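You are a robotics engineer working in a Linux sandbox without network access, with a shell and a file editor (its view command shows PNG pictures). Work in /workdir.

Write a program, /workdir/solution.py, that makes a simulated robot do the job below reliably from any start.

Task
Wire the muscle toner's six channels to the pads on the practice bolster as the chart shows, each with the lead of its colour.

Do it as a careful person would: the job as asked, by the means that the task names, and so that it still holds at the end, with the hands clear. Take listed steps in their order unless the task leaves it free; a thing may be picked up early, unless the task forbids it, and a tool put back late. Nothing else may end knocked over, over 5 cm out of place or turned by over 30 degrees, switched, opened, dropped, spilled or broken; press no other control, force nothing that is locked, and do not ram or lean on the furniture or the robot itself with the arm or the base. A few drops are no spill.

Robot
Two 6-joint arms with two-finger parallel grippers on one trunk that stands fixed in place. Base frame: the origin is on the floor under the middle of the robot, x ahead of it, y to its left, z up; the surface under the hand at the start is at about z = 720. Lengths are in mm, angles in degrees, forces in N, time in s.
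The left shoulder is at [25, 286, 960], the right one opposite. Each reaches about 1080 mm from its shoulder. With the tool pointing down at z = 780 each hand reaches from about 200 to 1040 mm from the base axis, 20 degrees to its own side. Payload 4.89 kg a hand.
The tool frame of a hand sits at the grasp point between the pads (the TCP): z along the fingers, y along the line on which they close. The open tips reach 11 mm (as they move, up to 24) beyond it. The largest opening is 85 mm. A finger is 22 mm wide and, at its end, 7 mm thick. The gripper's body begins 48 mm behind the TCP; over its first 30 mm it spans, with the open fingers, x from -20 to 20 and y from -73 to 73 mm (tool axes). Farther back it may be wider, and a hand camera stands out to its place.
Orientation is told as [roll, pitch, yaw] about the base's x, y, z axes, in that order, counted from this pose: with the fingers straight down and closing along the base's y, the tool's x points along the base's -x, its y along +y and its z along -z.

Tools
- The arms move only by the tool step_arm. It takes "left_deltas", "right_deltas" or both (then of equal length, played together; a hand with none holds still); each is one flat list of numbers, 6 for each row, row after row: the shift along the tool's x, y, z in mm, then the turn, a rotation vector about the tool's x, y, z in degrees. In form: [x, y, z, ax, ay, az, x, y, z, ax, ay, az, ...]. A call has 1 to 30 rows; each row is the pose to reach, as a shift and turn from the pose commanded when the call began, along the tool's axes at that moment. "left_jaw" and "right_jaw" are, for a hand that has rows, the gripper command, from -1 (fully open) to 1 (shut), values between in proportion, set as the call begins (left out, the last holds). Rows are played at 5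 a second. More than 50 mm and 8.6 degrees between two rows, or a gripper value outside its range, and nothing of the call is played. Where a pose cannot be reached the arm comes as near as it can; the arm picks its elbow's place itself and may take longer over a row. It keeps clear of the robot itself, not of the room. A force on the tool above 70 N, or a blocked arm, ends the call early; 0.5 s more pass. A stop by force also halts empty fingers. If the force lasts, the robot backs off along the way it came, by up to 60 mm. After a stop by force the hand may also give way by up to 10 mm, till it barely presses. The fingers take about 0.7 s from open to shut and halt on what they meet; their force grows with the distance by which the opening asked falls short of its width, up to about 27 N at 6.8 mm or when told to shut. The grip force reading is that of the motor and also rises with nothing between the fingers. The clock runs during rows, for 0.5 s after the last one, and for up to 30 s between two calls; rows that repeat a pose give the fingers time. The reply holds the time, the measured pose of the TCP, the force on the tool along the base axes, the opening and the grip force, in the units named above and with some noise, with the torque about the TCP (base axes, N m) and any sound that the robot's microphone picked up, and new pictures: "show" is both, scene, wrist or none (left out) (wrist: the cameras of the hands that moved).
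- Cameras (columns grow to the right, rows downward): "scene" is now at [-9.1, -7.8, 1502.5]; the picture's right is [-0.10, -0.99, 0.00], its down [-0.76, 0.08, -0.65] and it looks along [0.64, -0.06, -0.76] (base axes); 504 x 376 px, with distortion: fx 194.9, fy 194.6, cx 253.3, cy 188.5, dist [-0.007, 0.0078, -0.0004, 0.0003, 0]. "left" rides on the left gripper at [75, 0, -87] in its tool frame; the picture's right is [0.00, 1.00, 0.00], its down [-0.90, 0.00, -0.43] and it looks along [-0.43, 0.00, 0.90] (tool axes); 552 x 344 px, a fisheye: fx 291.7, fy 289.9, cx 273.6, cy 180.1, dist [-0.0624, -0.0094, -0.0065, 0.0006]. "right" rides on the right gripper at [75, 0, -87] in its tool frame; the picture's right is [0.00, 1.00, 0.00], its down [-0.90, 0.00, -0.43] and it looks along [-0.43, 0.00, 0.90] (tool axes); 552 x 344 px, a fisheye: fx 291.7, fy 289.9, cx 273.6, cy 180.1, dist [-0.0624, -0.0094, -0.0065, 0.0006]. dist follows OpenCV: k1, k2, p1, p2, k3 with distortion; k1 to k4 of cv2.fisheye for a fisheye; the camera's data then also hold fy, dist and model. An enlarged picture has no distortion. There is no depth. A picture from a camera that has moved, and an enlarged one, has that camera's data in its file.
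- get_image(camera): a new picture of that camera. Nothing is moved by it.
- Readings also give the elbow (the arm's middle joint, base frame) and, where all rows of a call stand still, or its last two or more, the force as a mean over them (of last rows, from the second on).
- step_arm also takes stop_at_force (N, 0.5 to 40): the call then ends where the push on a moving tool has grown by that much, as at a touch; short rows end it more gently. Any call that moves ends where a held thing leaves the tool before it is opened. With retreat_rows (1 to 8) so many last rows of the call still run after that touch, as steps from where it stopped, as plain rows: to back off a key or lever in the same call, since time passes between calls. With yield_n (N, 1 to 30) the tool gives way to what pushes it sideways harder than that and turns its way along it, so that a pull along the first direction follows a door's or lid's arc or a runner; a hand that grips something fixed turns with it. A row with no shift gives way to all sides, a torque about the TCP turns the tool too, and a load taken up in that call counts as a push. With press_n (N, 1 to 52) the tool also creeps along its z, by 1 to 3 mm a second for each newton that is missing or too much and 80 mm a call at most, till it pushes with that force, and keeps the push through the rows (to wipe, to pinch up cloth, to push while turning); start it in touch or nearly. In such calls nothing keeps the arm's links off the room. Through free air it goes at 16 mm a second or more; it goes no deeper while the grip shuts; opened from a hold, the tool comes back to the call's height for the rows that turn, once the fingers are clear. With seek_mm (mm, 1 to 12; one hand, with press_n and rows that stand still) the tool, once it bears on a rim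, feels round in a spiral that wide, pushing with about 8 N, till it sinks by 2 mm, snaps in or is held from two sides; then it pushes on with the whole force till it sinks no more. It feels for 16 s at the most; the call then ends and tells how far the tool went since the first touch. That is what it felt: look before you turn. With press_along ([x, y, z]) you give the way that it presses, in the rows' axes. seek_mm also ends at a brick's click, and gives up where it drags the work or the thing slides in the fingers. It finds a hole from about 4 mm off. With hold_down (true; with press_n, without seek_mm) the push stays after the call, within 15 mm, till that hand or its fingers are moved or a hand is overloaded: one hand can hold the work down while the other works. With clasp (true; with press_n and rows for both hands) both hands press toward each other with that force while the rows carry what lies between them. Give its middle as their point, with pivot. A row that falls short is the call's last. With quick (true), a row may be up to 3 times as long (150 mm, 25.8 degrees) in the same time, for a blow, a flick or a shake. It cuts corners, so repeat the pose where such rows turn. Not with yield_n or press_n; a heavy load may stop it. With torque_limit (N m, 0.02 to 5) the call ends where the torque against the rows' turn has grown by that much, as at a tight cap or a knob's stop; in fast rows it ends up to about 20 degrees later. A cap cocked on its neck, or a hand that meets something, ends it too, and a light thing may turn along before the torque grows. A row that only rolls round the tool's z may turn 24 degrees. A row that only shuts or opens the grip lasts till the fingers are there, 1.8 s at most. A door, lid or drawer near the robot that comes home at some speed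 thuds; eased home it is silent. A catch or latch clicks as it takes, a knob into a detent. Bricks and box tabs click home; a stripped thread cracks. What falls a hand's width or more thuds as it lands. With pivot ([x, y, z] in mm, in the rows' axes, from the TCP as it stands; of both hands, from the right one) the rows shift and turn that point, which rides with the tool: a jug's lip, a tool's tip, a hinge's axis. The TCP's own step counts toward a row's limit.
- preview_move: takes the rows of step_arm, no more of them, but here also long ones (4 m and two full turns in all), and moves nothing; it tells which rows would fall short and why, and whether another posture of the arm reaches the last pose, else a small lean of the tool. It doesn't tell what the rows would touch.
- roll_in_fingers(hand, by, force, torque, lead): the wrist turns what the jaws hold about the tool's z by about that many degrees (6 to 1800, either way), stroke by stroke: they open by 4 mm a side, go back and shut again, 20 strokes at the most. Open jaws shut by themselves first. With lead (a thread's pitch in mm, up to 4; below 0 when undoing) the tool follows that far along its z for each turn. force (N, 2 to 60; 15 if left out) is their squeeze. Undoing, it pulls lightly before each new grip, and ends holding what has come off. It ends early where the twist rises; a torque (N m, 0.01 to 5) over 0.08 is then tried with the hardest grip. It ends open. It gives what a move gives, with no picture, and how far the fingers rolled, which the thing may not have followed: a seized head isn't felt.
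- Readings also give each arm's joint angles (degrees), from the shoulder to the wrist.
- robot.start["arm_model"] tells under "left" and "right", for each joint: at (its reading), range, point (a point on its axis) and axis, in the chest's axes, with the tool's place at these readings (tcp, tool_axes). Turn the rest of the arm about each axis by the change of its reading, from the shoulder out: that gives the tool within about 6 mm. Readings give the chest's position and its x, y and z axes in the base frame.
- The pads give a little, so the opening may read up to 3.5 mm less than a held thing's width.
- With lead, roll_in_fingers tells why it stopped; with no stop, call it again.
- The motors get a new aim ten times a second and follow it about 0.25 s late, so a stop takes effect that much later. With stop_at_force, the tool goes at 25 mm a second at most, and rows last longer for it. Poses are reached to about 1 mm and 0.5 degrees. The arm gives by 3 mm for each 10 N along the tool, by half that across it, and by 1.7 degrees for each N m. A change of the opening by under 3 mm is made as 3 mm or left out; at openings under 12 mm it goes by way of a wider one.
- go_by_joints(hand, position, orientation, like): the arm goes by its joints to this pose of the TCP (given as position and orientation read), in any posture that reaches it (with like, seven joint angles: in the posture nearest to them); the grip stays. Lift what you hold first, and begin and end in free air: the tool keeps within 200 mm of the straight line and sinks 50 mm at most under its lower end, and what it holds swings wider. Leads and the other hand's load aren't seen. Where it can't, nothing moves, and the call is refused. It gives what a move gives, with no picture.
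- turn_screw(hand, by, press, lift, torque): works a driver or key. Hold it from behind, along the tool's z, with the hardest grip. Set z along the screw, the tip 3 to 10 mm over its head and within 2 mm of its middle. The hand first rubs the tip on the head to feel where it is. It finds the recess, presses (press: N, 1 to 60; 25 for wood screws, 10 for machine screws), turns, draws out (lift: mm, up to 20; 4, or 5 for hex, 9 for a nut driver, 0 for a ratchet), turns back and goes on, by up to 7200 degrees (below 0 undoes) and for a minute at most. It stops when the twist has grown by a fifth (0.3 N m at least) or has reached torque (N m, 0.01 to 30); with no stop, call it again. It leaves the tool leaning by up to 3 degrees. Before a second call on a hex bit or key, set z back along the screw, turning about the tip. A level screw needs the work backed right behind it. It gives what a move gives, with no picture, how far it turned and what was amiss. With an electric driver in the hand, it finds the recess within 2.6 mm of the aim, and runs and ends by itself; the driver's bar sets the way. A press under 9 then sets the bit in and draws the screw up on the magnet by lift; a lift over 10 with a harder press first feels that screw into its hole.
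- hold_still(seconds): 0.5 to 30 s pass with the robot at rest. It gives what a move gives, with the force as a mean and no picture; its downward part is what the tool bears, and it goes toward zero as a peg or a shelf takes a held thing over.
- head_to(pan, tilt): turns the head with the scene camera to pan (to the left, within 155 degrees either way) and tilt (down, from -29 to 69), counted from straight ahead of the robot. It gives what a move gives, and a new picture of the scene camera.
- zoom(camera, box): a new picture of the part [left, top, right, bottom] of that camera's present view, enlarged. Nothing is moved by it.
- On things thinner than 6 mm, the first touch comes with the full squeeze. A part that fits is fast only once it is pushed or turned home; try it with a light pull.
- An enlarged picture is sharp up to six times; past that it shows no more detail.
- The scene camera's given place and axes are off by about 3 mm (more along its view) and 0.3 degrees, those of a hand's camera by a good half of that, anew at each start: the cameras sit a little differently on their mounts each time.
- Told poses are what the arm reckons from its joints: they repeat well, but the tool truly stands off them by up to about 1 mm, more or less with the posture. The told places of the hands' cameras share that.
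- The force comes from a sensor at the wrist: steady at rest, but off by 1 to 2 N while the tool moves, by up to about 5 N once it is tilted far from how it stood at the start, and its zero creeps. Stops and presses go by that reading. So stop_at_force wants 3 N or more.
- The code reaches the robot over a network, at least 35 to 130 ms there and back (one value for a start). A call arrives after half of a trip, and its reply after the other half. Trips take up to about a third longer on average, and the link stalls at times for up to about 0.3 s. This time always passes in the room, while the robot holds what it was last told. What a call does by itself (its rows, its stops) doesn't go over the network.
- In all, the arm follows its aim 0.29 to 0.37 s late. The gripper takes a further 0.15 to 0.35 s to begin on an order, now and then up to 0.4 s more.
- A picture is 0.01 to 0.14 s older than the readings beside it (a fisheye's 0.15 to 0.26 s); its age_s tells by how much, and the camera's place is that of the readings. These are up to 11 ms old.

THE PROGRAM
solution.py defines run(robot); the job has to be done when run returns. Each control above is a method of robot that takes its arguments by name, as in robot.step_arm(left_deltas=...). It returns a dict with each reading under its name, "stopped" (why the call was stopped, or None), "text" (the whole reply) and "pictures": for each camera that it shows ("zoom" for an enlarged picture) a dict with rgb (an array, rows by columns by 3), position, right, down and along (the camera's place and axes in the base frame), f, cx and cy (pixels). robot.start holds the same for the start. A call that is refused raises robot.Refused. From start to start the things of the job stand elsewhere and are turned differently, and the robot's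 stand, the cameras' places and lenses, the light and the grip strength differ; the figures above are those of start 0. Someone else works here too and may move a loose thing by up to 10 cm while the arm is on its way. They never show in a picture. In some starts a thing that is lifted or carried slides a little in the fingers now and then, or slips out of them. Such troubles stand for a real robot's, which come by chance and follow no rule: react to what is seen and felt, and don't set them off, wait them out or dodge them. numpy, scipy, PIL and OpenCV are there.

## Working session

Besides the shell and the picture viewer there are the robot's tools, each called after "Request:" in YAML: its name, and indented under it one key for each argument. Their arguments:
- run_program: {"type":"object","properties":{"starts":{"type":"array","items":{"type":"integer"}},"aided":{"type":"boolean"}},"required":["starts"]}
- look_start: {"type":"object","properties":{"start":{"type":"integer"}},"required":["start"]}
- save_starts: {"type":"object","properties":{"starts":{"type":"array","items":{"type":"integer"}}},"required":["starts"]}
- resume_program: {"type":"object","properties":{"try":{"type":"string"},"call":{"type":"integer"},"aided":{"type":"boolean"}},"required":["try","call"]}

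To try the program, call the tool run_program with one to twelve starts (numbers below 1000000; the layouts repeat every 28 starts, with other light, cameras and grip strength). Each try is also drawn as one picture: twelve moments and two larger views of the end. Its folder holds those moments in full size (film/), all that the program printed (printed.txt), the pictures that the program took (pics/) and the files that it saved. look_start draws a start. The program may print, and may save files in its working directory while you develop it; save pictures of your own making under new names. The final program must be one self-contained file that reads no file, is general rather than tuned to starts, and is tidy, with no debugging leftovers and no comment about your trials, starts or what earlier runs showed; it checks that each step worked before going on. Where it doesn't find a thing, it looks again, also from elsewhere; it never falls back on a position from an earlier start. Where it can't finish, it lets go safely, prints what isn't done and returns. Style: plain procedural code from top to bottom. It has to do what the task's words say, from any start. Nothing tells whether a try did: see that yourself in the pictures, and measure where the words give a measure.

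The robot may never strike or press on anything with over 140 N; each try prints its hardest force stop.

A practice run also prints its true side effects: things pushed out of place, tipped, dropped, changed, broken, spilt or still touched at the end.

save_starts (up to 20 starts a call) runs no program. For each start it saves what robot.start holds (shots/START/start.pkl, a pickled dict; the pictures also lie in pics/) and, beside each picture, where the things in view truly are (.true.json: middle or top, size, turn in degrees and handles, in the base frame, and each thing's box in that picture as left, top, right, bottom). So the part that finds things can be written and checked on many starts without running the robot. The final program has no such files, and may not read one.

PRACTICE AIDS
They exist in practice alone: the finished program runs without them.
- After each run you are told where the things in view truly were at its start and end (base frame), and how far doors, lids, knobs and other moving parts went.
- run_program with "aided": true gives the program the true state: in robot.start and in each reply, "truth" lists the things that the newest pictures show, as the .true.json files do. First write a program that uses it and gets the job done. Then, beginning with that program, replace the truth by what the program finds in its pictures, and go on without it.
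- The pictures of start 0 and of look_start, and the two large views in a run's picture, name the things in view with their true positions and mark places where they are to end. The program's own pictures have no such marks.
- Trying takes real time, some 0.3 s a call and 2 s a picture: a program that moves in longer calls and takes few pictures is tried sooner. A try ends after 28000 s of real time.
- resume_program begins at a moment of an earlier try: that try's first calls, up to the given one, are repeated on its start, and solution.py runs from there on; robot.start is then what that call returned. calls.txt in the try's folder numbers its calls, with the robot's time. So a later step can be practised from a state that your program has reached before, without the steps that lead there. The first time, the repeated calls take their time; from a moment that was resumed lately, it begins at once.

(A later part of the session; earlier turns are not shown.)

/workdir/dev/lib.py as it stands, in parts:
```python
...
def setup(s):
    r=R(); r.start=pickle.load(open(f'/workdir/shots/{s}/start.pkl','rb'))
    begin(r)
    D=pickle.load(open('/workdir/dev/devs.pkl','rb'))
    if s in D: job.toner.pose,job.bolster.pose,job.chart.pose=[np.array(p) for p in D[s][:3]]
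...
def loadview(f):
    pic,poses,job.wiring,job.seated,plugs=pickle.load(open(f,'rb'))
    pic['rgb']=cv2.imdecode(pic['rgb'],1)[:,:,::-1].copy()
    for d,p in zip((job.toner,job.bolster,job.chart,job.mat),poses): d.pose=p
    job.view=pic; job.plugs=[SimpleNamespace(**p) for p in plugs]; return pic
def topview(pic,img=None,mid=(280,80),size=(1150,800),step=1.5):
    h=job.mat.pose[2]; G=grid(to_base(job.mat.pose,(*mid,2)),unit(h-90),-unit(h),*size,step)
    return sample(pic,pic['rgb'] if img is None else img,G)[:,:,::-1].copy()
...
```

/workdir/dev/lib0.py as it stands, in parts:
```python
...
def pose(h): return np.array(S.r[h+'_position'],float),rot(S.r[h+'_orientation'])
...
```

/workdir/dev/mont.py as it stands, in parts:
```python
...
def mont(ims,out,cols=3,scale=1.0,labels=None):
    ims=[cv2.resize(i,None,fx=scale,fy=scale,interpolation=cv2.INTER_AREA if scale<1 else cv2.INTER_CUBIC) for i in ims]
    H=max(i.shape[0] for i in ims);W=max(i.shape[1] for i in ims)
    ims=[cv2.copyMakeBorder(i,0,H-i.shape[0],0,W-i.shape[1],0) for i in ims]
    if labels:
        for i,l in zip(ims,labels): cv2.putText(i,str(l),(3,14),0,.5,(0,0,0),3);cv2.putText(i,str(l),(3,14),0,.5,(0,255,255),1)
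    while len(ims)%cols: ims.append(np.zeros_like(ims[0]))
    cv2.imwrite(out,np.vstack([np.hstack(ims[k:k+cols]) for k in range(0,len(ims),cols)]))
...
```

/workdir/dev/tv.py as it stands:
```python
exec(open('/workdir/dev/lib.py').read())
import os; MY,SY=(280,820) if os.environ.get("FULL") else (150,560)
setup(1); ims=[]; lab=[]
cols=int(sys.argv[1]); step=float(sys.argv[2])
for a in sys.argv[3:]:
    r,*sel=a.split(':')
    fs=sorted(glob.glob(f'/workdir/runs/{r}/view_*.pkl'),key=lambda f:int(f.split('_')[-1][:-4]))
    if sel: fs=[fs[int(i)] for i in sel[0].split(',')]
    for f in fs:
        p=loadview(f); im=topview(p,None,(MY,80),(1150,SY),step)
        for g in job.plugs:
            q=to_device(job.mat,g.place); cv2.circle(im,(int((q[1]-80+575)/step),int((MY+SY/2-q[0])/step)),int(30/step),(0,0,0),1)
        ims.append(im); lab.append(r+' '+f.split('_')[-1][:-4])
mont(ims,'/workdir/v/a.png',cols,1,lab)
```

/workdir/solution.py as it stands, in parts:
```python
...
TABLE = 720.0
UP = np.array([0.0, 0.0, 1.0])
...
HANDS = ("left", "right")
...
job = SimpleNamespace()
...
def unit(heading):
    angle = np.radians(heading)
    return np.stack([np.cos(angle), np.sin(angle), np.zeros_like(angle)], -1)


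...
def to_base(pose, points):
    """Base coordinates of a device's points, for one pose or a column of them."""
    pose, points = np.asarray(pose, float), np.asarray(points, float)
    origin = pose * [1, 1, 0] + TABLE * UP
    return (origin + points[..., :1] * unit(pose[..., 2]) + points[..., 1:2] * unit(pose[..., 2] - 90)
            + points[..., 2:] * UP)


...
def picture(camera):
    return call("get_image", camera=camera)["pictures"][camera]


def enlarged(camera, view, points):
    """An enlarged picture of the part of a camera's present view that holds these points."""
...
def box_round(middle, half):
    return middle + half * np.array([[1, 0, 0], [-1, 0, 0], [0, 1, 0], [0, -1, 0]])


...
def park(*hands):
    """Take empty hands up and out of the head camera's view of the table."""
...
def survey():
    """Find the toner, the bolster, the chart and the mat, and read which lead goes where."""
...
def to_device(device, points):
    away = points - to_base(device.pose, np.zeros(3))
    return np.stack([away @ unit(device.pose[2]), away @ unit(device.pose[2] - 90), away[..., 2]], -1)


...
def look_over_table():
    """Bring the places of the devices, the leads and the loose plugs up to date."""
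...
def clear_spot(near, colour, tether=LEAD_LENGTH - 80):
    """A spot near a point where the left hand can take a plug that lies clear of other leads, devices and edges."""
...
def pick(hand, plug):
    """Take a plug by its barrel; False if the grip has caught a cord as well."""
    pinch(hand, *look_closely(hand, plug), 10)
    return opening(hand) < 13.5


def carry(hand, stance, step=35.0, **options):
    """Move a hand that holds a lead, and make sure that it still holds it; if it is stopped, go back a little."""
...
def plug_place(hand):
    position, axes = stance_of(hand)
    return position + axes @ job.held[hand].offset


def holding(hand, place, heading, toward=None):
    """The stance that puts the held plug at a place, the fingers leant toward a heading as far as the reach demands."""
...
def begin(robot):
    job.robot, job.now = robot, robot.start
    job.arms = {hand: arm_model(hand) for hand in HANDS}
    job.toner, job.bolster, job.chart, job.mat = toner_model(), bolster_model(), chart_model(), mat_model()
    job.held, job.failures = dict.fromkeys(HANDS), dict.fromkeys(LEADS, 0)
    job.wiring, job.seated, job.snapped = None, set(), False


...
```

View /workdir/v/a.png

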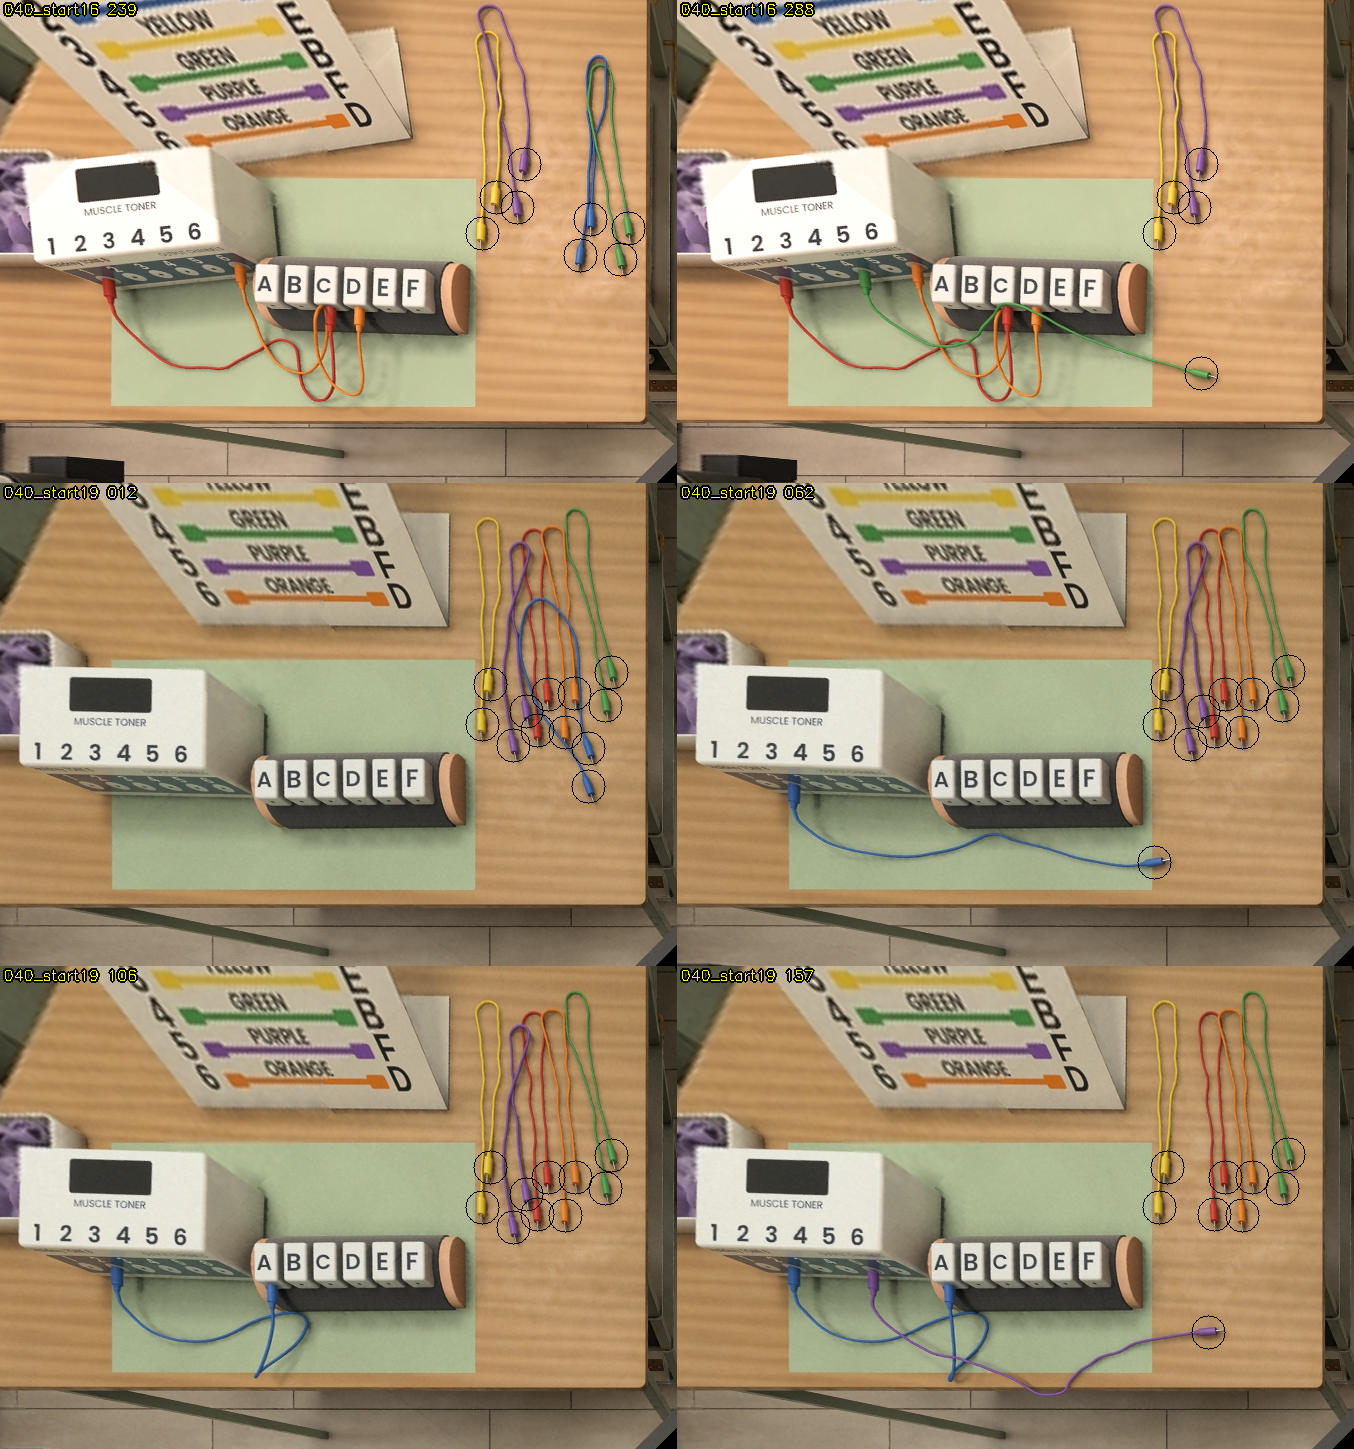

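```bash
cd /workdir && python dev/tv.py 2 1.4 040_start19:6,7,8,9; awk -F'[# ]' '$2>=300 && $2<=372' runs/040_start19/log.txt | cut -c1-200
```

```text
598#300   move left [571.0, -126.0, 859.0] off [-1.9, -0.8, -0.3] [-0.0, 0.0, 136.0] F [0.1, 1.1, 0.3] w 20.9 j7 172.3 
600#301   move left [571.0, -126.0, 809.0] off [-0.1, 0.1, -0.4] [0.0, 0.0, 135.0] F [-0.1, 0.3, 0.6] w 20.9 j7 171.9 
600#302 close red [578.2, -123.0, 140.0, 9.1] [609.7, -179.7, 140.0, 9.1]
600#302 clutter [0.0, 0.0, 0.0, 0.0, 0.0]
602#303   move left [582.0, -126.0, 764.0] off [0.4, -0.1, -0.2] [0.0, 0.0, 136.0] F [0.4, 0.2, 0.4] w 20.9 j7 171.9 
603#304   move left [582.0, -126.0, 750.0] off [0.4, -0.3, 0.5] [0.0, 0.0, 136.0] F [-0.4, 0.3, 0.7] w 20.9 j7 171.9 
604#305   shift left [0.0, 0.0, 0.0] at [581.4, -126.4, 750.1] F [0.0, 0.3, 0.3] w 15.7 
606#306   shift left [-0.0, -0.0, -12.1] at [581.7, -126.1, 744.2] F [-0.2, 0.6, 0.8] w 15.7 stopped in row 4 (left hand): the force on the tool changed by as much as was asked; the commanded pose now
607#307   shift left [0.0, 0.0, 1.5] at [581.5, -126.1, 745.2] F [-0.4, 0.5, 0.5] w 15.7 
609#308   shift left [0.0, 0.0, 0.0] at [581.5, -126.1, 745.3] F [-0.6, 0.3, 0.5] w 11.9 
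609#308 PICK left red along -5.0 raised 0.2 width 11.9 offset [-4.6, 0.0, 19.1]
611#309   move left [582.0, -126.0, 775.0] off [0.0, -0.2, 0.3] [0.0, 0.0, 136.0] F [0.0, 0.5, -0.1] w 11.9 j7 171.9 
611#309 lay red spot [-75.9, 254.6, 0.0]
614#310   move left [582.0, -126.0, 1069.0] off [1.0, -0.0, 0.0] [0.0, -0.0, 136.0] F [0.7, 0.2, 0.0] w 11.9 j7 172.3 
617#311   move left [568.0, -119.0, 1407.0] off [-0.0, 1.0, 0.1] [-30.0, -0.0, 43.0] F [0.1, 0.0, 0.0] w 12.5 j7 78.9 
620#312   move left [482.0, 69.0, 1389.0] off [-0.2, -0.1, -0.2] [0.0, 0.0, 43.0] F [0.4, 0.3, 0.3] w 12.5 j7 68.5 
626#313   move left [489.0, 76.0, 1357.0] off [0.8, 0.1, 0.6] [0.0, 0.0, 43.0] F [0.2, -0.2, 0.3] w 12.5 j7 67.5 
629#314   move left [592.0, 171.0, 1299.0] off [0.7, 0.4, 0.0] [-0.0, -0.0, 43.0] F [-0.1, -0.4, 0.1] w 12.5 j7 55.2 
634#315   move left [954.0, 502.0, 865.0] off [-0.9, -2.7, -2.3] [-0.0, 0.0, 43.0] F [0.2, 0.1, 0.2] w 11.9 j7 28.9 
637#316   move left [912.0, 422.0, 854.0] off [0.5, -0.3, 0.3] [15.0, 0.0, -47.0] F [0.5, 1.3, -0.2] w 11.9 j7 -54.2 
637#317 refit toner [928.9, 383.0, -46.6] by [-7.0, 12.2, 0.3] score 0.42 0.42
640#318   move left [948.0, 476.0, 809.0] off [0.4, 0.2, -0.2] [10.0, -0.0, -47.0] F [0.6, 0.5, -0.1] w 11.9 j7 -58.0 
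640#320 front 2.8 -0.1 score 0.65
640#320 GRIP pin 9.5 tilt 0.0 offset [-7.4, -0.1, 19.1]
646#321   move right [824.0, 184.0, 940.0] off [-0.7, 0.2, 0.1] [0.0, 60.0, -133.0] F [0.4, 0.3, -1.0] w 9.3 j7 168.9 
648#322   move right [889.0, 254.0, 850.0] off [0.6, -0.1, 0.7] [0.0, 60.0, -133.0] F [0.4, 1.1, 0.3] w 9.3 j7 170.2 
650#323   shift right [-0.0, -0.0, -28.0] at [889.3, 254.5, 835.8] F [1.4, 1.9, 1.9] w 9.3 stopped in row 6 (right hand): the force on the tool changed by as much as was asked; the commanded pose now 
650#323 touch [0.4, 0.1, 1.3]
652#324   shift right [0.0, 0.0, 0.0] at [888.6, 254.2, 835.1] F [-3.7, -1.9, 29.6] w 9.3 
654#325   shift right [0.0, 0.0, 0.0] at [888.4, 253.9, 834.7] F [-10.7, -6.1, 50.1] w 9.3 
658#326   move left [975.0, 486.0, 775.0] off [0.8, 0.6, -1.6] [10.0, 0.0, -47.0] F [0.5, 0.6, 0.0] w 11.9 j7 -58.3 
658#328 hole -0.4 1.4 contrast 0.79
659#329   shift left [2.2, -2.8, 1.6] at [978.4, 483.8, 774.7] F [0.4, 0.5, -0.7] w 11.9 
664#330   shift left [0.0, 0.0, 0.0] at [991.2, 470.3, 773.4] F [0.3, 1.9, -0.6] w 11.9 the left tool went since the first touch: [7.1, -7.6, -0.3] | stopped in row 2 (left hand): it sank and bears ag
664#330 START red toner depth 10.36 u -0.06 z -1.71 snap 0.0 the left tool went since the first touch: [7.1, -7.6, -0.3] | stopped in row 2 (left hand): it sank and bears again, or 
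665#331   shift left [1.8, -1.7, -0.1] at [991.4, 470.3, 773.5] F [-5.4, 4.3, 1.5] w 11.9 
666#332   shift left [1.5, -2.0, 0.2] at [992.5, 469.2, 773.5] F [-7.5, 6.0, 1.6] w 11.9 
667#333   shift left [1.5, -2.0, 0.2] at [994.6, 467.5, 773.4] F [-3.7, 3.5, -1.8] w 11.9 heard: snap
667#333 HOME toner -107.5 1.0 w 11.9 1,-1,-1/10.4 7,2,2/10.4 9,2,2/11.9 5,1,-2/14.8
669#334   shift left [0.0, 0.0, 0.0] at [995.1, 467.7, 773.5] F [-0.5, 1.0, 0.1] w 23.5 
671#335   shift left [-8.3, -11.5, 83.8] at [988.2, 452.7, 857.8] F [0.4, 0.5, -0.4] w 23.5 
672#336   shift right [0.0, 0.0, 45.0] at [890.9, 256.3, 843.1] F [0.2, 1.3, -1.1] w 9.3 
674#337   shift right [-64.8, -70.0, 89.8] at [826.5, 185.8, 934.3] F [1.1, 1.5, -0.4] w 9.3 
679#338   move left [430.0, 440.0, 980.0] off [0.0, -0.8, 1.5] [0.0, 0.0, -45.0] F [-0.1, 0.7, 0.0] w 23.5 j7 -68.9 
679#338   move right [400.0, -560.0, 980.0] off [-1.2, 1.4, 4.1] [0.0, -0.0, -160.0] F [-0.6, 0.4, -0.6] w 9.3 j7 116.6 
679#344 fit toner [936.1, 370.5, -47.1] by [7.2, -12.5, -0.5] score 0.41
679#344 fit bolster [681.6, 165.3, -44.7] by [0.0, 0.0, 0.2] score 0.62
679#344 fit chart [971.6, -7.4, -45.5] by [-0.3, 0.0, 0.0] score 0.49
679#344 seats [10.0, 10.0, 10.0, 10.0, 10.0, 10.0, 10.0]
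679#344   plug yellow [154.0, 190.0] 136.0 score 0.86 clutter 0.0 pieces 1.0 take [1.0, 1.0] cost 0.37
679#344   plug yellow [221.0, 203.0] 132.0 score 0.62 clutter 0.33 pieces 1.0 take [1.0, 1.0] cost 11.97
679#344   plug green [242.0, 410.0] 148.0 score 0.87 clutter 0.0 pieces 1.0 take [1.0, 1.0] cost 1.21
679#344   plug green [184.0, 400.0] 144.0 score 0.87 clutter 0.0 pieces 1.0 take [1.0, 1.0] cost 0.64
690#345   move left [854.0, 357.0, 960.0] off [-1.1, -0.9, -0.1] [-0.0, 0.0, -45.0] F [0.1, 0.1, -0.4] w 23.5 j7 -50.4 
690#346 SEARCH red
693#347   move left [641.0, 145.0, 960.0] off [0.1, 0.2, -0.4] [0.0, -0.0, -45.0] F [0.2, 0.5, 0.2] w 23.5 j7 -32.0 
693#348 SEARCH red
695#349   move left [817.0, 10.0, 960.0] off [-0.3, 0.1, 0.4] [0.0, -0.0, -45.0] F [0.2, 0.7, 0.1] w 23.5 j7 -25.8 
695#350 SEARCH red
698#351   move left [562.0, -130.0, 960.0] off [0.7, -0.5, -0.2] [0.0, -0.0, -45.0] F [0.7, 0.9, 0.0] w 23.5 j7 -8.0 
698#352 SEARCH red
705#353   move left [867.0, 562.0, 859.0] off [-3.9, 1.7, 0.6] [0.0, 0.0, 170.0] F [0.5, 0.3, 0.1] w 20.9 j7 150.6 
707#354   move left [867.0, 562.0, 809.0] off [-0.2, 0.5, 0.7] [-0.0, 0.0, 170.0] F [-0.1, 0.8, 0.6] w 20.9 j7 150.7 
709#356   move left [886.0, 564.0, 764.0] off [-0.3, -0.3, -0.6] [0.0, -0.0, 140.0] F [-0.2, -0.4, 1.2] w 20.9 j7 121.1 
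710#357   move left [886.0, 564.0, 750.0] off [0.0, -0.3, -0.1] [-0.0, 0.0, 140.0] F [-0.1, 0.5, 0.2] w 20.9 j7 120.6 
712#358   shift left [0.0, 0.0, 0.0] at [886.4, 563.8, 749.4] F [-0.1, 0.6, 0.0] w 15.7 
714#359   shift left [-0.0, -0.0, -11.4] at [886.4, 563.9, 744.3] F [0.1, 0.3, 1.1] w 15.7 stopped in row 4 (left hand): the force on the tool changed by as much as was asked; the commanded pose now l
714#360   shift left [0.0, 0.0, 1.5] at [886.5, 563.8, 745.2] F [0.2, 0.1, 0.1] w 15.7 
717#361   shift left [0.0, 0.0, 0.0] at [886.5, 563.8, 745.3] F [0.0, 0.2, 0.0] w 2.3 
717#361 PICK left red along 0.0 raised 0.3 width 2.3 offset [-0.3, -0.0, 19.0]
719#362   move left [886.0, 564.0, 775.0] off [-0.4, 0.0, 0.4] [-0.0, 0.0, 140.0] F [-0.2, 0.9, -0.7] w 2.3 j7 120.6 
719#362 DRAWOUT red end 200.0 tether 210.0 hold [-135.3, -427.4, 6.0] spot [-52.6, -255.4, 0.0]
721#363   move left [922.0, 578.0, 975.0] off [-30.7, -12.5, -172.2] [-0.0, 1.0, 140.0] F [2.0, -0.5, -1.0] w 2.3 j7 120.6 stopped in row 2 (left hand): the force on the tool changed by as much as was
722#364   shift left [-4.0, -1.2, -19.6] at [887.4, 565.0, 783.4] F [0.0, 0.4, 0.1] w 2.3 
722#364 TROUBLE red the left hand was held up on its way
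725#366   move left [531.0, 123.0, 784.0] off [337.3, 412.8, -1.2] [-1.0, 1.0, 123.0] F [4.8, -1.5, -1.0] w 2.3 j7 105.5 stopped in row 3 (left hand): the force on the tool changed by as much as was a
727#367   shift left [11.1, 16.6, 0.3] at [877.5, 554.1, 783.6] F [2.7, -1.6, -0.7] w 2.3 
729#368   shift left [-0.0, -0.0, -34.6] at [877.7, 554.2, 749.4] F [2.0, -0.8, 0.9] w 2.3 
731#369   shift left [0.0, 0.0, 0.0] at [877.3, 555.3, 749.0] F [0.3, 0.5, 0.1] w 24.4 
732#370   shift left [-1.5, -0.1, 85.0] at [875.9, 555.2, 834.0] F [-0.5, 0.1, -0.6] w 24.4 
734#371   shift left [-1.8, -0.1, 100.0] at [874.0, 555.2, 933.9] F [0.1, 0.3, 0.0] w 24.4 
739#372   move left [430.0, 440.0, 980.0] off [0.6, 0.1, 1.4] [-0.0, -0.0, -45.0] F [0.1, 0.9, 0.0] w 24.4 j7 -69.5 
```

View /workdir/v/a.png

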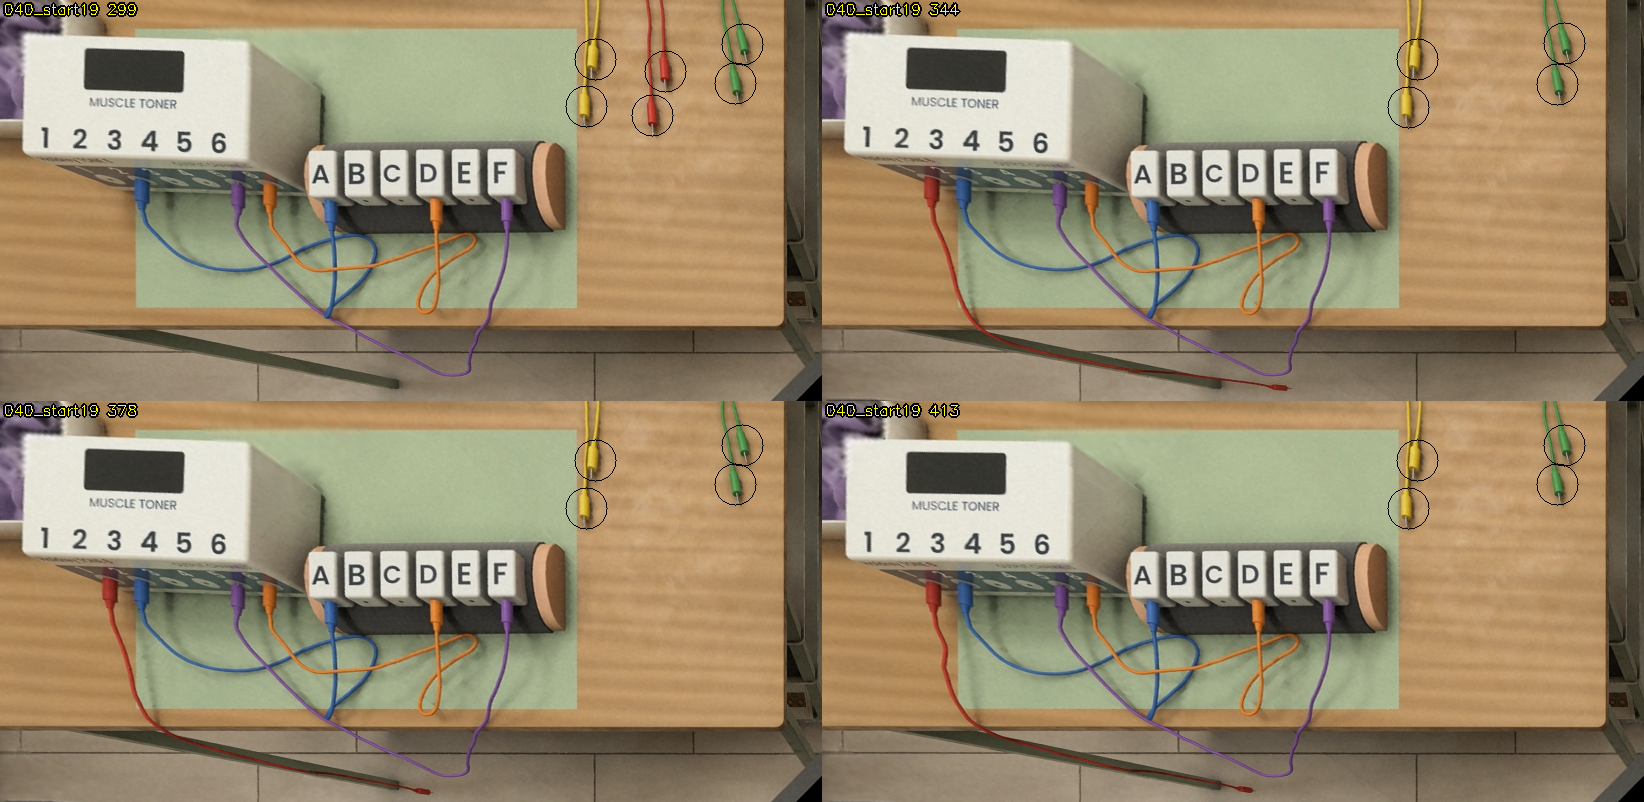

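```bash
cd /workdir && nproc; for s in $(seq 0 19); do f=$(ls runs/*_start$s/view_0*.pkl 2>/dev/null | grep 'view_01[0-9]' | tail -1); echo $s $f; done; cat dev/mont.py; cat dev/exp_base.py; cat dev/e14.py
```

```text
2
0 runs/029_start0/view_012.pkl
1 runs/023_start1/view_012.pkl
2 runs/040_start2/view_012.pkl
3 runs/023_start3/view_012.pkl
4 runs/029_start4/view_012.pkl
5 runs/029_start5/view_012.pkl
6 runs/029_start6/view_012.pkl
7 runs/040_start7/view_012.pkl
8 runs/029_start8/view_012.pkl
9 runs/029_start9/view_012.pkl
10 runs/029_start10/view_012.pkl
11 runs/035_start11/view_012.pkl
12 runs/040_start12/view_012.pkl
13 runs/035_start13/view_012.pkl
14 runs/040_start14/view_012.pkl
15 runs/035_start15/view_012.pkl
16 runs/040_start16/view_012.pkl
17 runs/040_start17/view_012.pkl
18 runs/035_start18/view_012.pkl
19 runs/040_start19/view_012.pkl
import sys,cv2,numpy as np
def mont(ims,out,cols=3,scale=1.0,labels=None):
    ims=[cv2.resize(i,None,fx=scale,fy=scale,interpolation=cv2.INTER_AREA if scale<1 else cv2.INTER_CUBIC) for i in ims]
    H=max(i.shape[0] for i in ims);W=max(i.shape[1] for i in ims)
    ims=[cv2.copyMakeBorder(i,0,H-i.shape[0],0,W-i.shape[1],0) for i in ims]
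    if labels:
        for i,l in zip(ims,labels): cv2.putText(i,str(l),(3,14),0,.5,(0,0,0),3);cv2.putText(i,str(l),(3,14),0,.5,(0,255,255),1)
    while len(ims)%cols: ims.append(np.zeros_like(ims[0]))
    cv2.imwrite(out,np.vstack([np.hstack(ims[k:k+cols]) for k in range(0,len(ims),cols)]))
if __name__=='__main__':
    out,cols,scale=sys.argv[1],int(sys.argv[2]),float(sys.argv[3])
    mont([cv2.imread(f) for f in sys.argv[4:]],out,cols,scale,[f.split('/')[-1] for f in sys.argv[4:]])


def resume(robot, folder, callno):
    import pickle
    begin_ = dict(robot.start)
    job.robot, job.now = robot, robot.start
    job.toner, job.bolster, job.chart, job.mat = toner_model(), bolster_model(), chart_model(), mat_model()
    state = pickle.loads(STATE)
    for k, v in state.items():
        if k in ("toner", "bolster", "chart", "mat"):
            getattr(job, k).pose = v
        else:
            setattr(job, k, v)
    job.failures = dict.fromkeys(LEADS, 0)
    CALLS[0] = callno
    call("hold_still", seconds=0.5)
def rd(tag):
    grip, h = job.held["left"], job.toner.pose[2]
    f = force_on("left") - grip.load; d = plug_place("left") - job.p0
    note("RD", tag, "F %.0f,%.0f,%.0f" % (-f @ unit(h), f @ unit(h - 90), f[2]), "d %.1f,%.1f,%.1f" % (d @ unit(h), d @ unit(h - 90), d[2]), "w", opening("left"), "snap", job.snapped, np.array(job.now["left_moment"]) * 10)
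    return -f @ unit(h)

def step(force):
    grip, inward = job.held["left"], unit(job.toner.pose[2])
    felt = force_on("left") - grip.load; push = -felt @ inward
    return np.clip((force - push) / 3, -3, 2.5) * inward + 0.15 * (felt + push * inward)

def twist(by, angles):
    axes = stance_of("left")[1]
    rows = [np.r_[by @ axes, a * unit(job.toner.pose[2]) @ axes] for a in angles]
    call("step_arm", left_deltas=np.ravel(rows).tolist(), pivot=job.held["left"].offset.tolist())


def behind(along, deep, width):
    grip, axes = job.held["left"], before(job.toner, 0)[1]
    grip.offset = np.array([along, grip.offset[1], deep])
    set_jaws("left", 18)
    move({"left": (job.p0 - axes @ grip.offset, axes)}, step=10, rest=2)
    grip.load = force_on("left")
    set_jaws("left", width)


def tap(run_up, over):
    inward = unit(job.toner.pose[2]) @ stance_of("left")[1]
    rows = [np.r_[a * inward, 0, 0, 0] for a in (-run_up, -run_up, over, over, 0, 0)]
    call("step_arm", left_deltas=np.ravel(rows).tolist())

def run(robot):
    resume(robot, "", CALLNO)
    job.p0 = plug_place("left"); rd("start")
    lift_off()
    behind(-31, 13, 9.5); rd("behind"); slot_view(0)
    for i in range(6):
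        shift("left", step(8)); f = rd("push")
        if f > 4: break
    for run_up, over in ((12, 9), (20, 10), (26, 12)):
        tap(run_up, over); rd("tap"); slot_view(0)
        if job.snapped: break
        for i in range(5):
            shift("left", step(8)); f = rd("push")
            if f > 4: break
```

```bash
cd /workdir && cat > dev/heaps.py <<'E'
exec(open('/workdir/dev/lib.py').read())
setup(1)
FIRST={s:sorted(glob.glob(f'/workdir/runs/*_start{s}/view_012.pkl'))[-1] for s in range(20)}
if __name__=='__main__':
  for k,name in ((0,'a'),(10,'b')):
    ims=[]
    for s in range(k,k+10):
        p=loadview(FIRST[s]); ims.append(topview(p,None,(410,410),(420,660),1.1))
    mont(ims,f'/workdir/v/{name}.png',5,1,list(map(str,range(k,k+10))))
E
python dev/heaps.py
```

```text
(no output)
```

View /workdir/v/a.png

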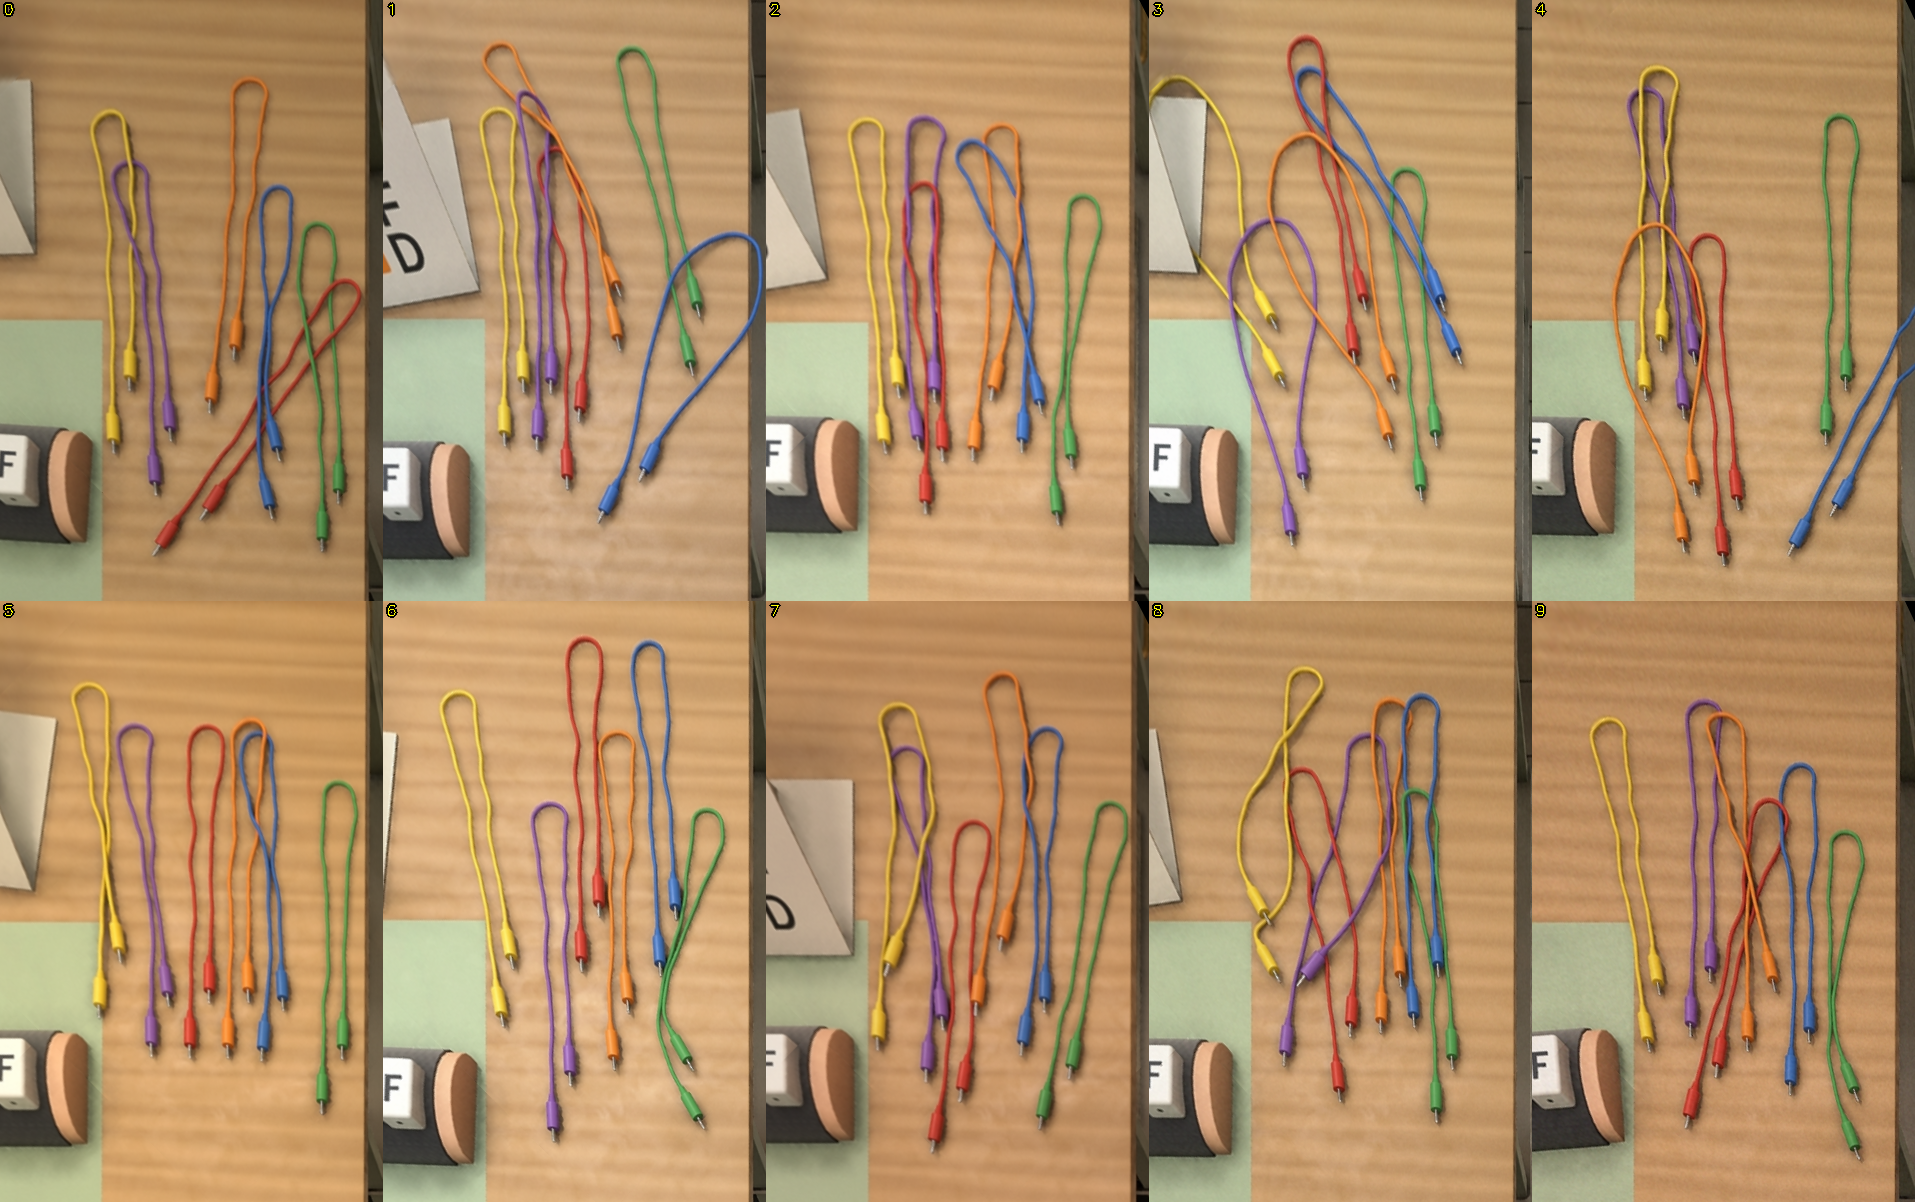

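View /workdir/v/b.png

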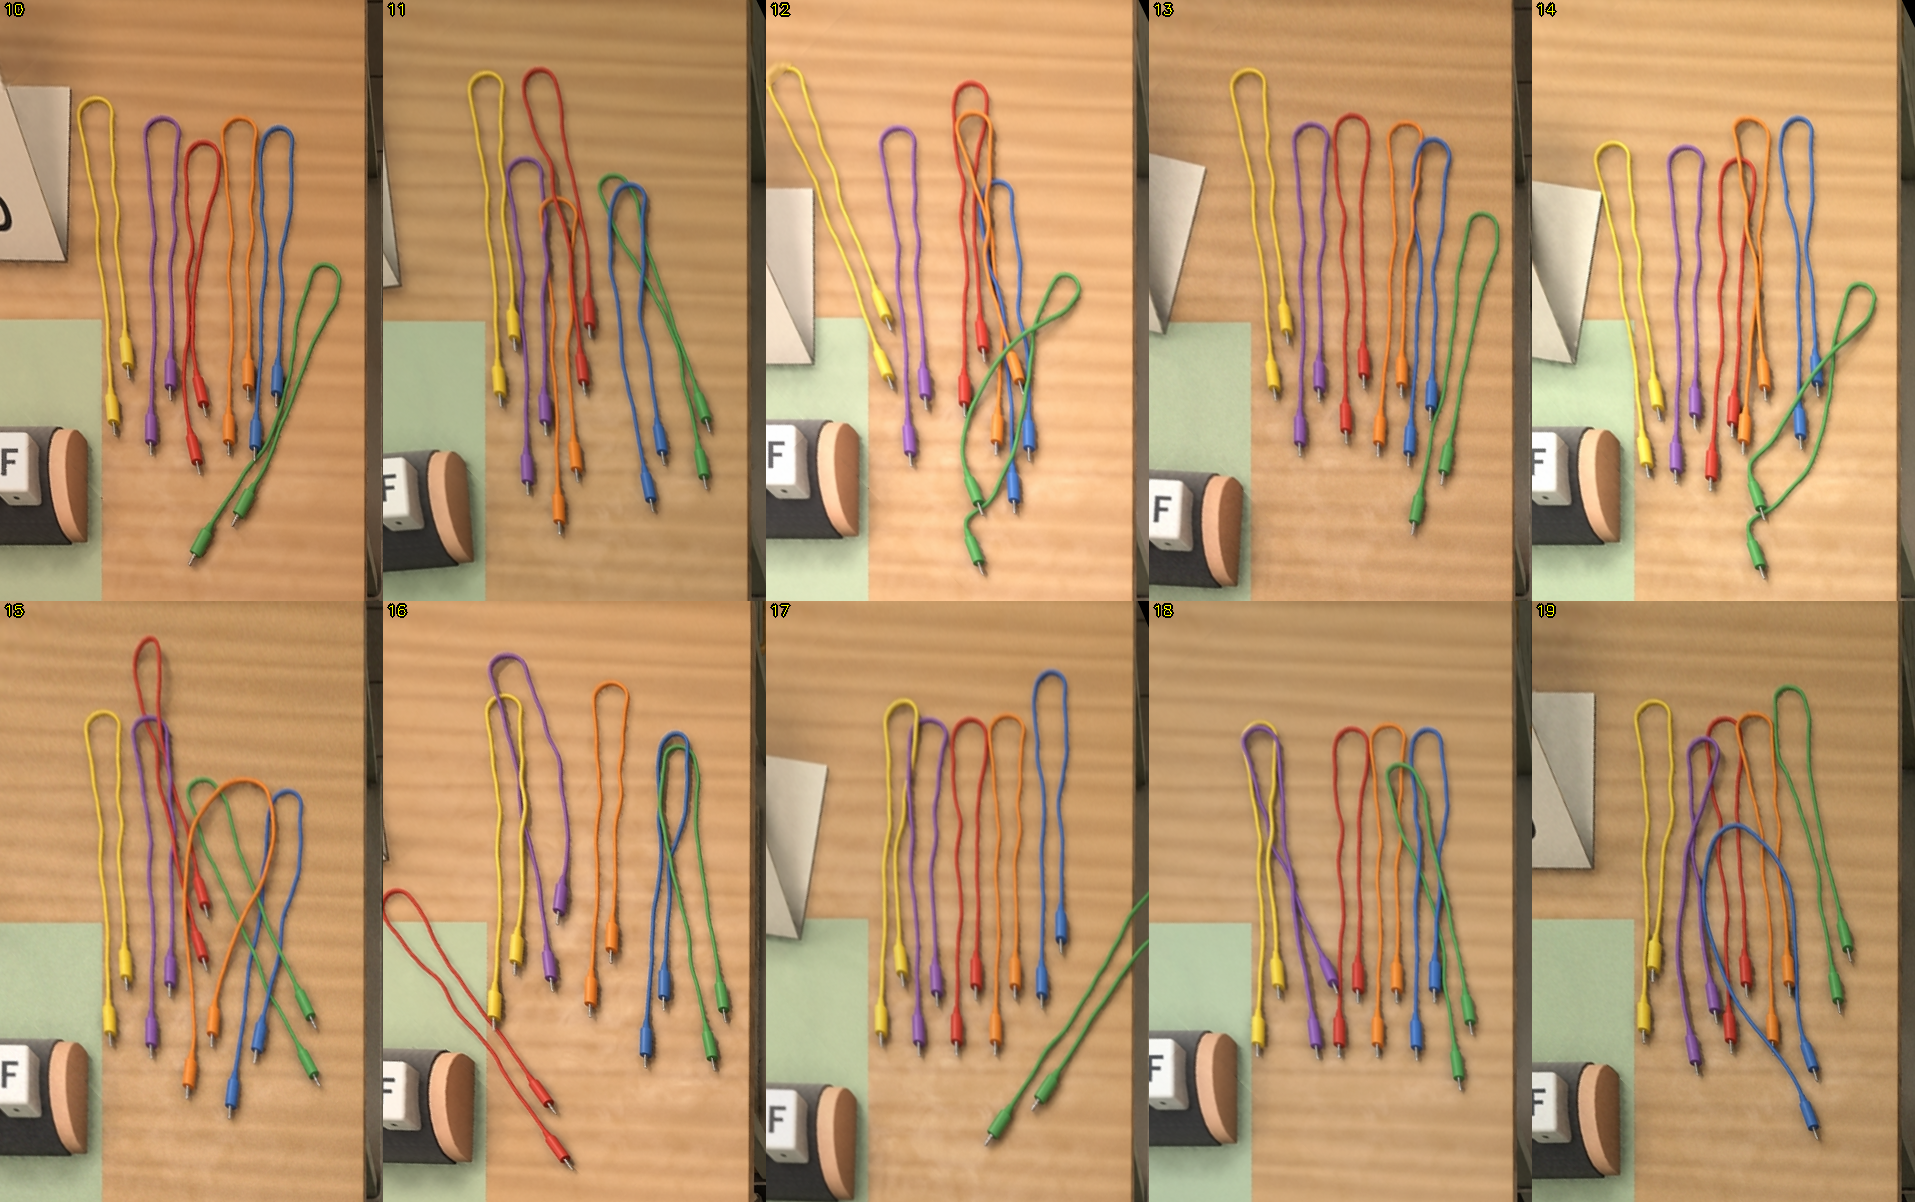

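```bash
cd /workdir && cp -r dev/src dev/src_v4 && cat > dev/e15.py <<'E'
def shot(tag):
    view = job.head
    pic = enlarged("scene", view, np.vstack([box_round(job.here + z * UP, 330) for z in (0, 350)]))
    job.n += 1
    cv2.imwrite("s_%02d_%s.png" % (job.n, tag), pic["rgb"][:, :, ::-1])

def run(robot):
    begin(robot); job.n = 0
    park(*HANDS); survey(); look_over_table()
    job.head = picture("scene")
    colour = "purple" if job.bolster.pose[1] < 120 else "green"
    plug = min((p for p in job.plugs if p.colour == colour), key=lambda p: to_device(job.mat, p.place)[0])
    pick("left", plug)
    heading, here = job.toner.pose[2] + 90, plug_place("left") * (1, 1, 0) + TABLE * UP
    job.here = here
    h0 = job.held["left"].heading
    for h in (200, 330):
        carry("left", holding("left", here + h * UP, h0), step=30, rest=0); shot(h)
    for k, h in enumerate((400, 470, 540, 610, 670)):
        carry("left", holding("left", here + h * UP, h0 + (k + 1) / 5 * ((heading - h0) % 360)), step=30, rest=0); shot(h)
    spot = clear_spot(to_base(job.bolster.pose, (-80, 370, 0)), colour)
    along = unit(heading)
    for k in (0.33, 0.66, 1):
        carry("left", holding("left", here + k * (spot + 50 * along - here) + 655 * UP, heading), step=30); shot("go")
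E
cat > dev/exp0.sh <<'E'
#!/bin/bash
cd /workdir; cat dev/src/[a-z]_*.py $1 > solution.py
E
chmod +x dev/exp0.sh; dev/exp0.sh dev/e15.py
```

```text
(no output)
```

Request:
run_program:
  starts: [16,17]

```text
start 16: the program ran to its end; ended at 62 s after 43 calls; force stops 0; side effects: toner blue lead a on the floor; toner blue lead b on the floor; toner green lead a is still touched; picture: runs/041_start16/film.png
truly, at the start (base frame, mm): red toner lead middle [700.0, 17.0, 722.0]; red toner plug middle [503.0, 58.0, 726.0], turned 81.0 degrees; red toner plug middle [559.0, 28.0, 726.0], turned 81.0 degrees; blue toner lead middle [648.0, -248.0, 723.0]; blue toner plug middle [519.0, -92.0, 726.0], turned 44.0 degrees; blue toner plug middle [549.0, -150.0, 726.0], turned 45.0 degrees; yellow toner lead middle [799.0, -153.0, 723.0]; yellow toner plug middle [664.0, -2.0, 726.0], turned 44.0 degrees; yellow toner plug middle [691.0, -62.0, 726.0], turned 41.0 degrees; green toner lead middle [622.0, -260.0, 723.0]; green toner plug middle [466.0, -139.0, 726.0], turned 57.0 degrees; green toner plug middle [495.0, -186.0, 726.0], turned 54.0 degrees; purple toner lead middle [811.0, -207.0, 723.0]; purple toner plug middle [652.0, -76.0, 726.0], turned 53.0 degrees; purple toner plug middle [697.0, -136.0, 726.0], turned 38.0 degrees; orange toner lead middle [732.0, -240.0, 722.0]
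truly, at the end (base frame, mm): red toner lead middle [700.0, 17.0, 722.0]; red toner plug middle [503.0, 58.0, 726.0], turned 81.0 degrees; red toner plug middle [559.0, 28.0, 726.0], turned 81.0 degrees; blue toner lead middle [375.0, -365.0, 3.0]; blue toner plug middle [279.0, -528.0, 6.0], turned -178.0 degrees; blue toner plug middle [472.0, -211.0, 6.0], turned -55.0 degrees; yellow toner lead middle [799.0, -153.0, 723.0]; yellow toner plug middle [664.0, -2.0, 726.0], turned 44.0 degrees; yellow toner plug middle [691.0, -62.0, 726.0], turned 41.0 degrees; green toner lead middle [358.0, 63.0, 1093.0]; green toner plug middle [407.0, 79.0, 1374.0], turned -44.0 degrees; green toner plug middle [339.0, 100.0, 777.0], turned 116.0 degrees; purple toner lead middle [811.0, -207.0, 723.0]; purple toner plug middle [652.0, -76.0, 726.0], turned 53.0 degrees; purple toner plug middle [697.0, -136.0, 726.0], turned 38.0 degrees; orange toner lead middle [732.0, -240.0, 722.0]

start 17: the program ran to its end; ended at 60 s after 43 calls; force stops 0; side effects: toner purple lead a is still touched; picture: runs/041_start17/film.png
truly, at the start (base frame, mm): red toner lead middle [752.0, -369.0, 722.0]; red toner plug middle [617.0, -220.0, 726.0], turned 45.0 degrees; red toner plug middle [645.0, -277.0, 726.0], turned 45.0 degrees; blue toner lead middle [724.0, -469.0, 722.0]; blue toner plug middle [587.0, -321.0, 726.0], turned 46.0 degrees; blue toner plug middle [615.0, -379.0, 726.0], turned 45.0 degrees; yellow toner lead middle [817.0, -321.0, 723.0]; yellow toner plug middle [682.0, -168.0, 726.0], turned 46.0 degrees; yellow toner plug middle [712.0, -229.0, 726.0], turned 51.0 degrees; green toner lead middle [546.0, -378.0, 719.0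]; green toner plug middle [513.0, -180.0, 726.0], turned 11.0 degrees; green toner plug middle [504.0, -243.0, 726.0], turned 11.0 degrees; purple toner lead middle [783.0, -333.0, 723.0]; purple toner plug middle [646.0, -190.0, 726.0], turned 47.0 degrees; purple toner plug middle [670.0, -242.0, 726.0], turned 48.0 degrees; orange toner lead middle [723.0, -399.0, 722.0]
truly, at the end (base frame, mm): red toner lead middle [752.0, -369.0, 722.0]; red toner plug middle [616.0, -221.0, 726.0], turned 47.0 degrees; red toner plug middle [645.0, -277.0, 726.0], turned 45.0 degrees; blue toner lead middle [724.0, -469.0, 722.0]; blue toner plug middle [587.0, -321.0, 726.0], turned 46.0 degrees; blue toner plug middle [615.0, -379.0, 726.0], turned 45.0 degrees; yellow toner lead middle [818.0, -248.0, 725.0]; yellow toner plug middle [688.0, -146.0, 726.0], turned -156.0 degrees; yellow toner plug middle [666.0, -225.0, 726.0], turned -95.0 degrees; green toner lead middle [546.0, -378.0, 719.0]; green toner plug middle [513.0, -180.0, 726.0], turned 11.0 degrees; green toner plug middle [504.0, -243.0, 726.0], turned 11.0 degrees; purple toner lead middle [359.0, -132.0, 1097.0]; purple toner plug middle [436.0, -109.0, 1375.0], turned -46.0 degrees; purple toner plug middle [317.0, -99.0, 779.0], turned 106.0 degrees; orange toner lead middle [723.0, -399.0, 722.0]
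```

```bash
cd /workdir; python -c "
import cv2;print(cv2.imread('runs/041_start16/s_01_200.png').shape)"; python dev/mont.py v/a.png 4 0.9 runs/041_start16/s_*.png;  python dev/mont.py v/b.png 4 0.9 runs/041_start17/s_*.png
```

```text
(376, 504, 3)
```

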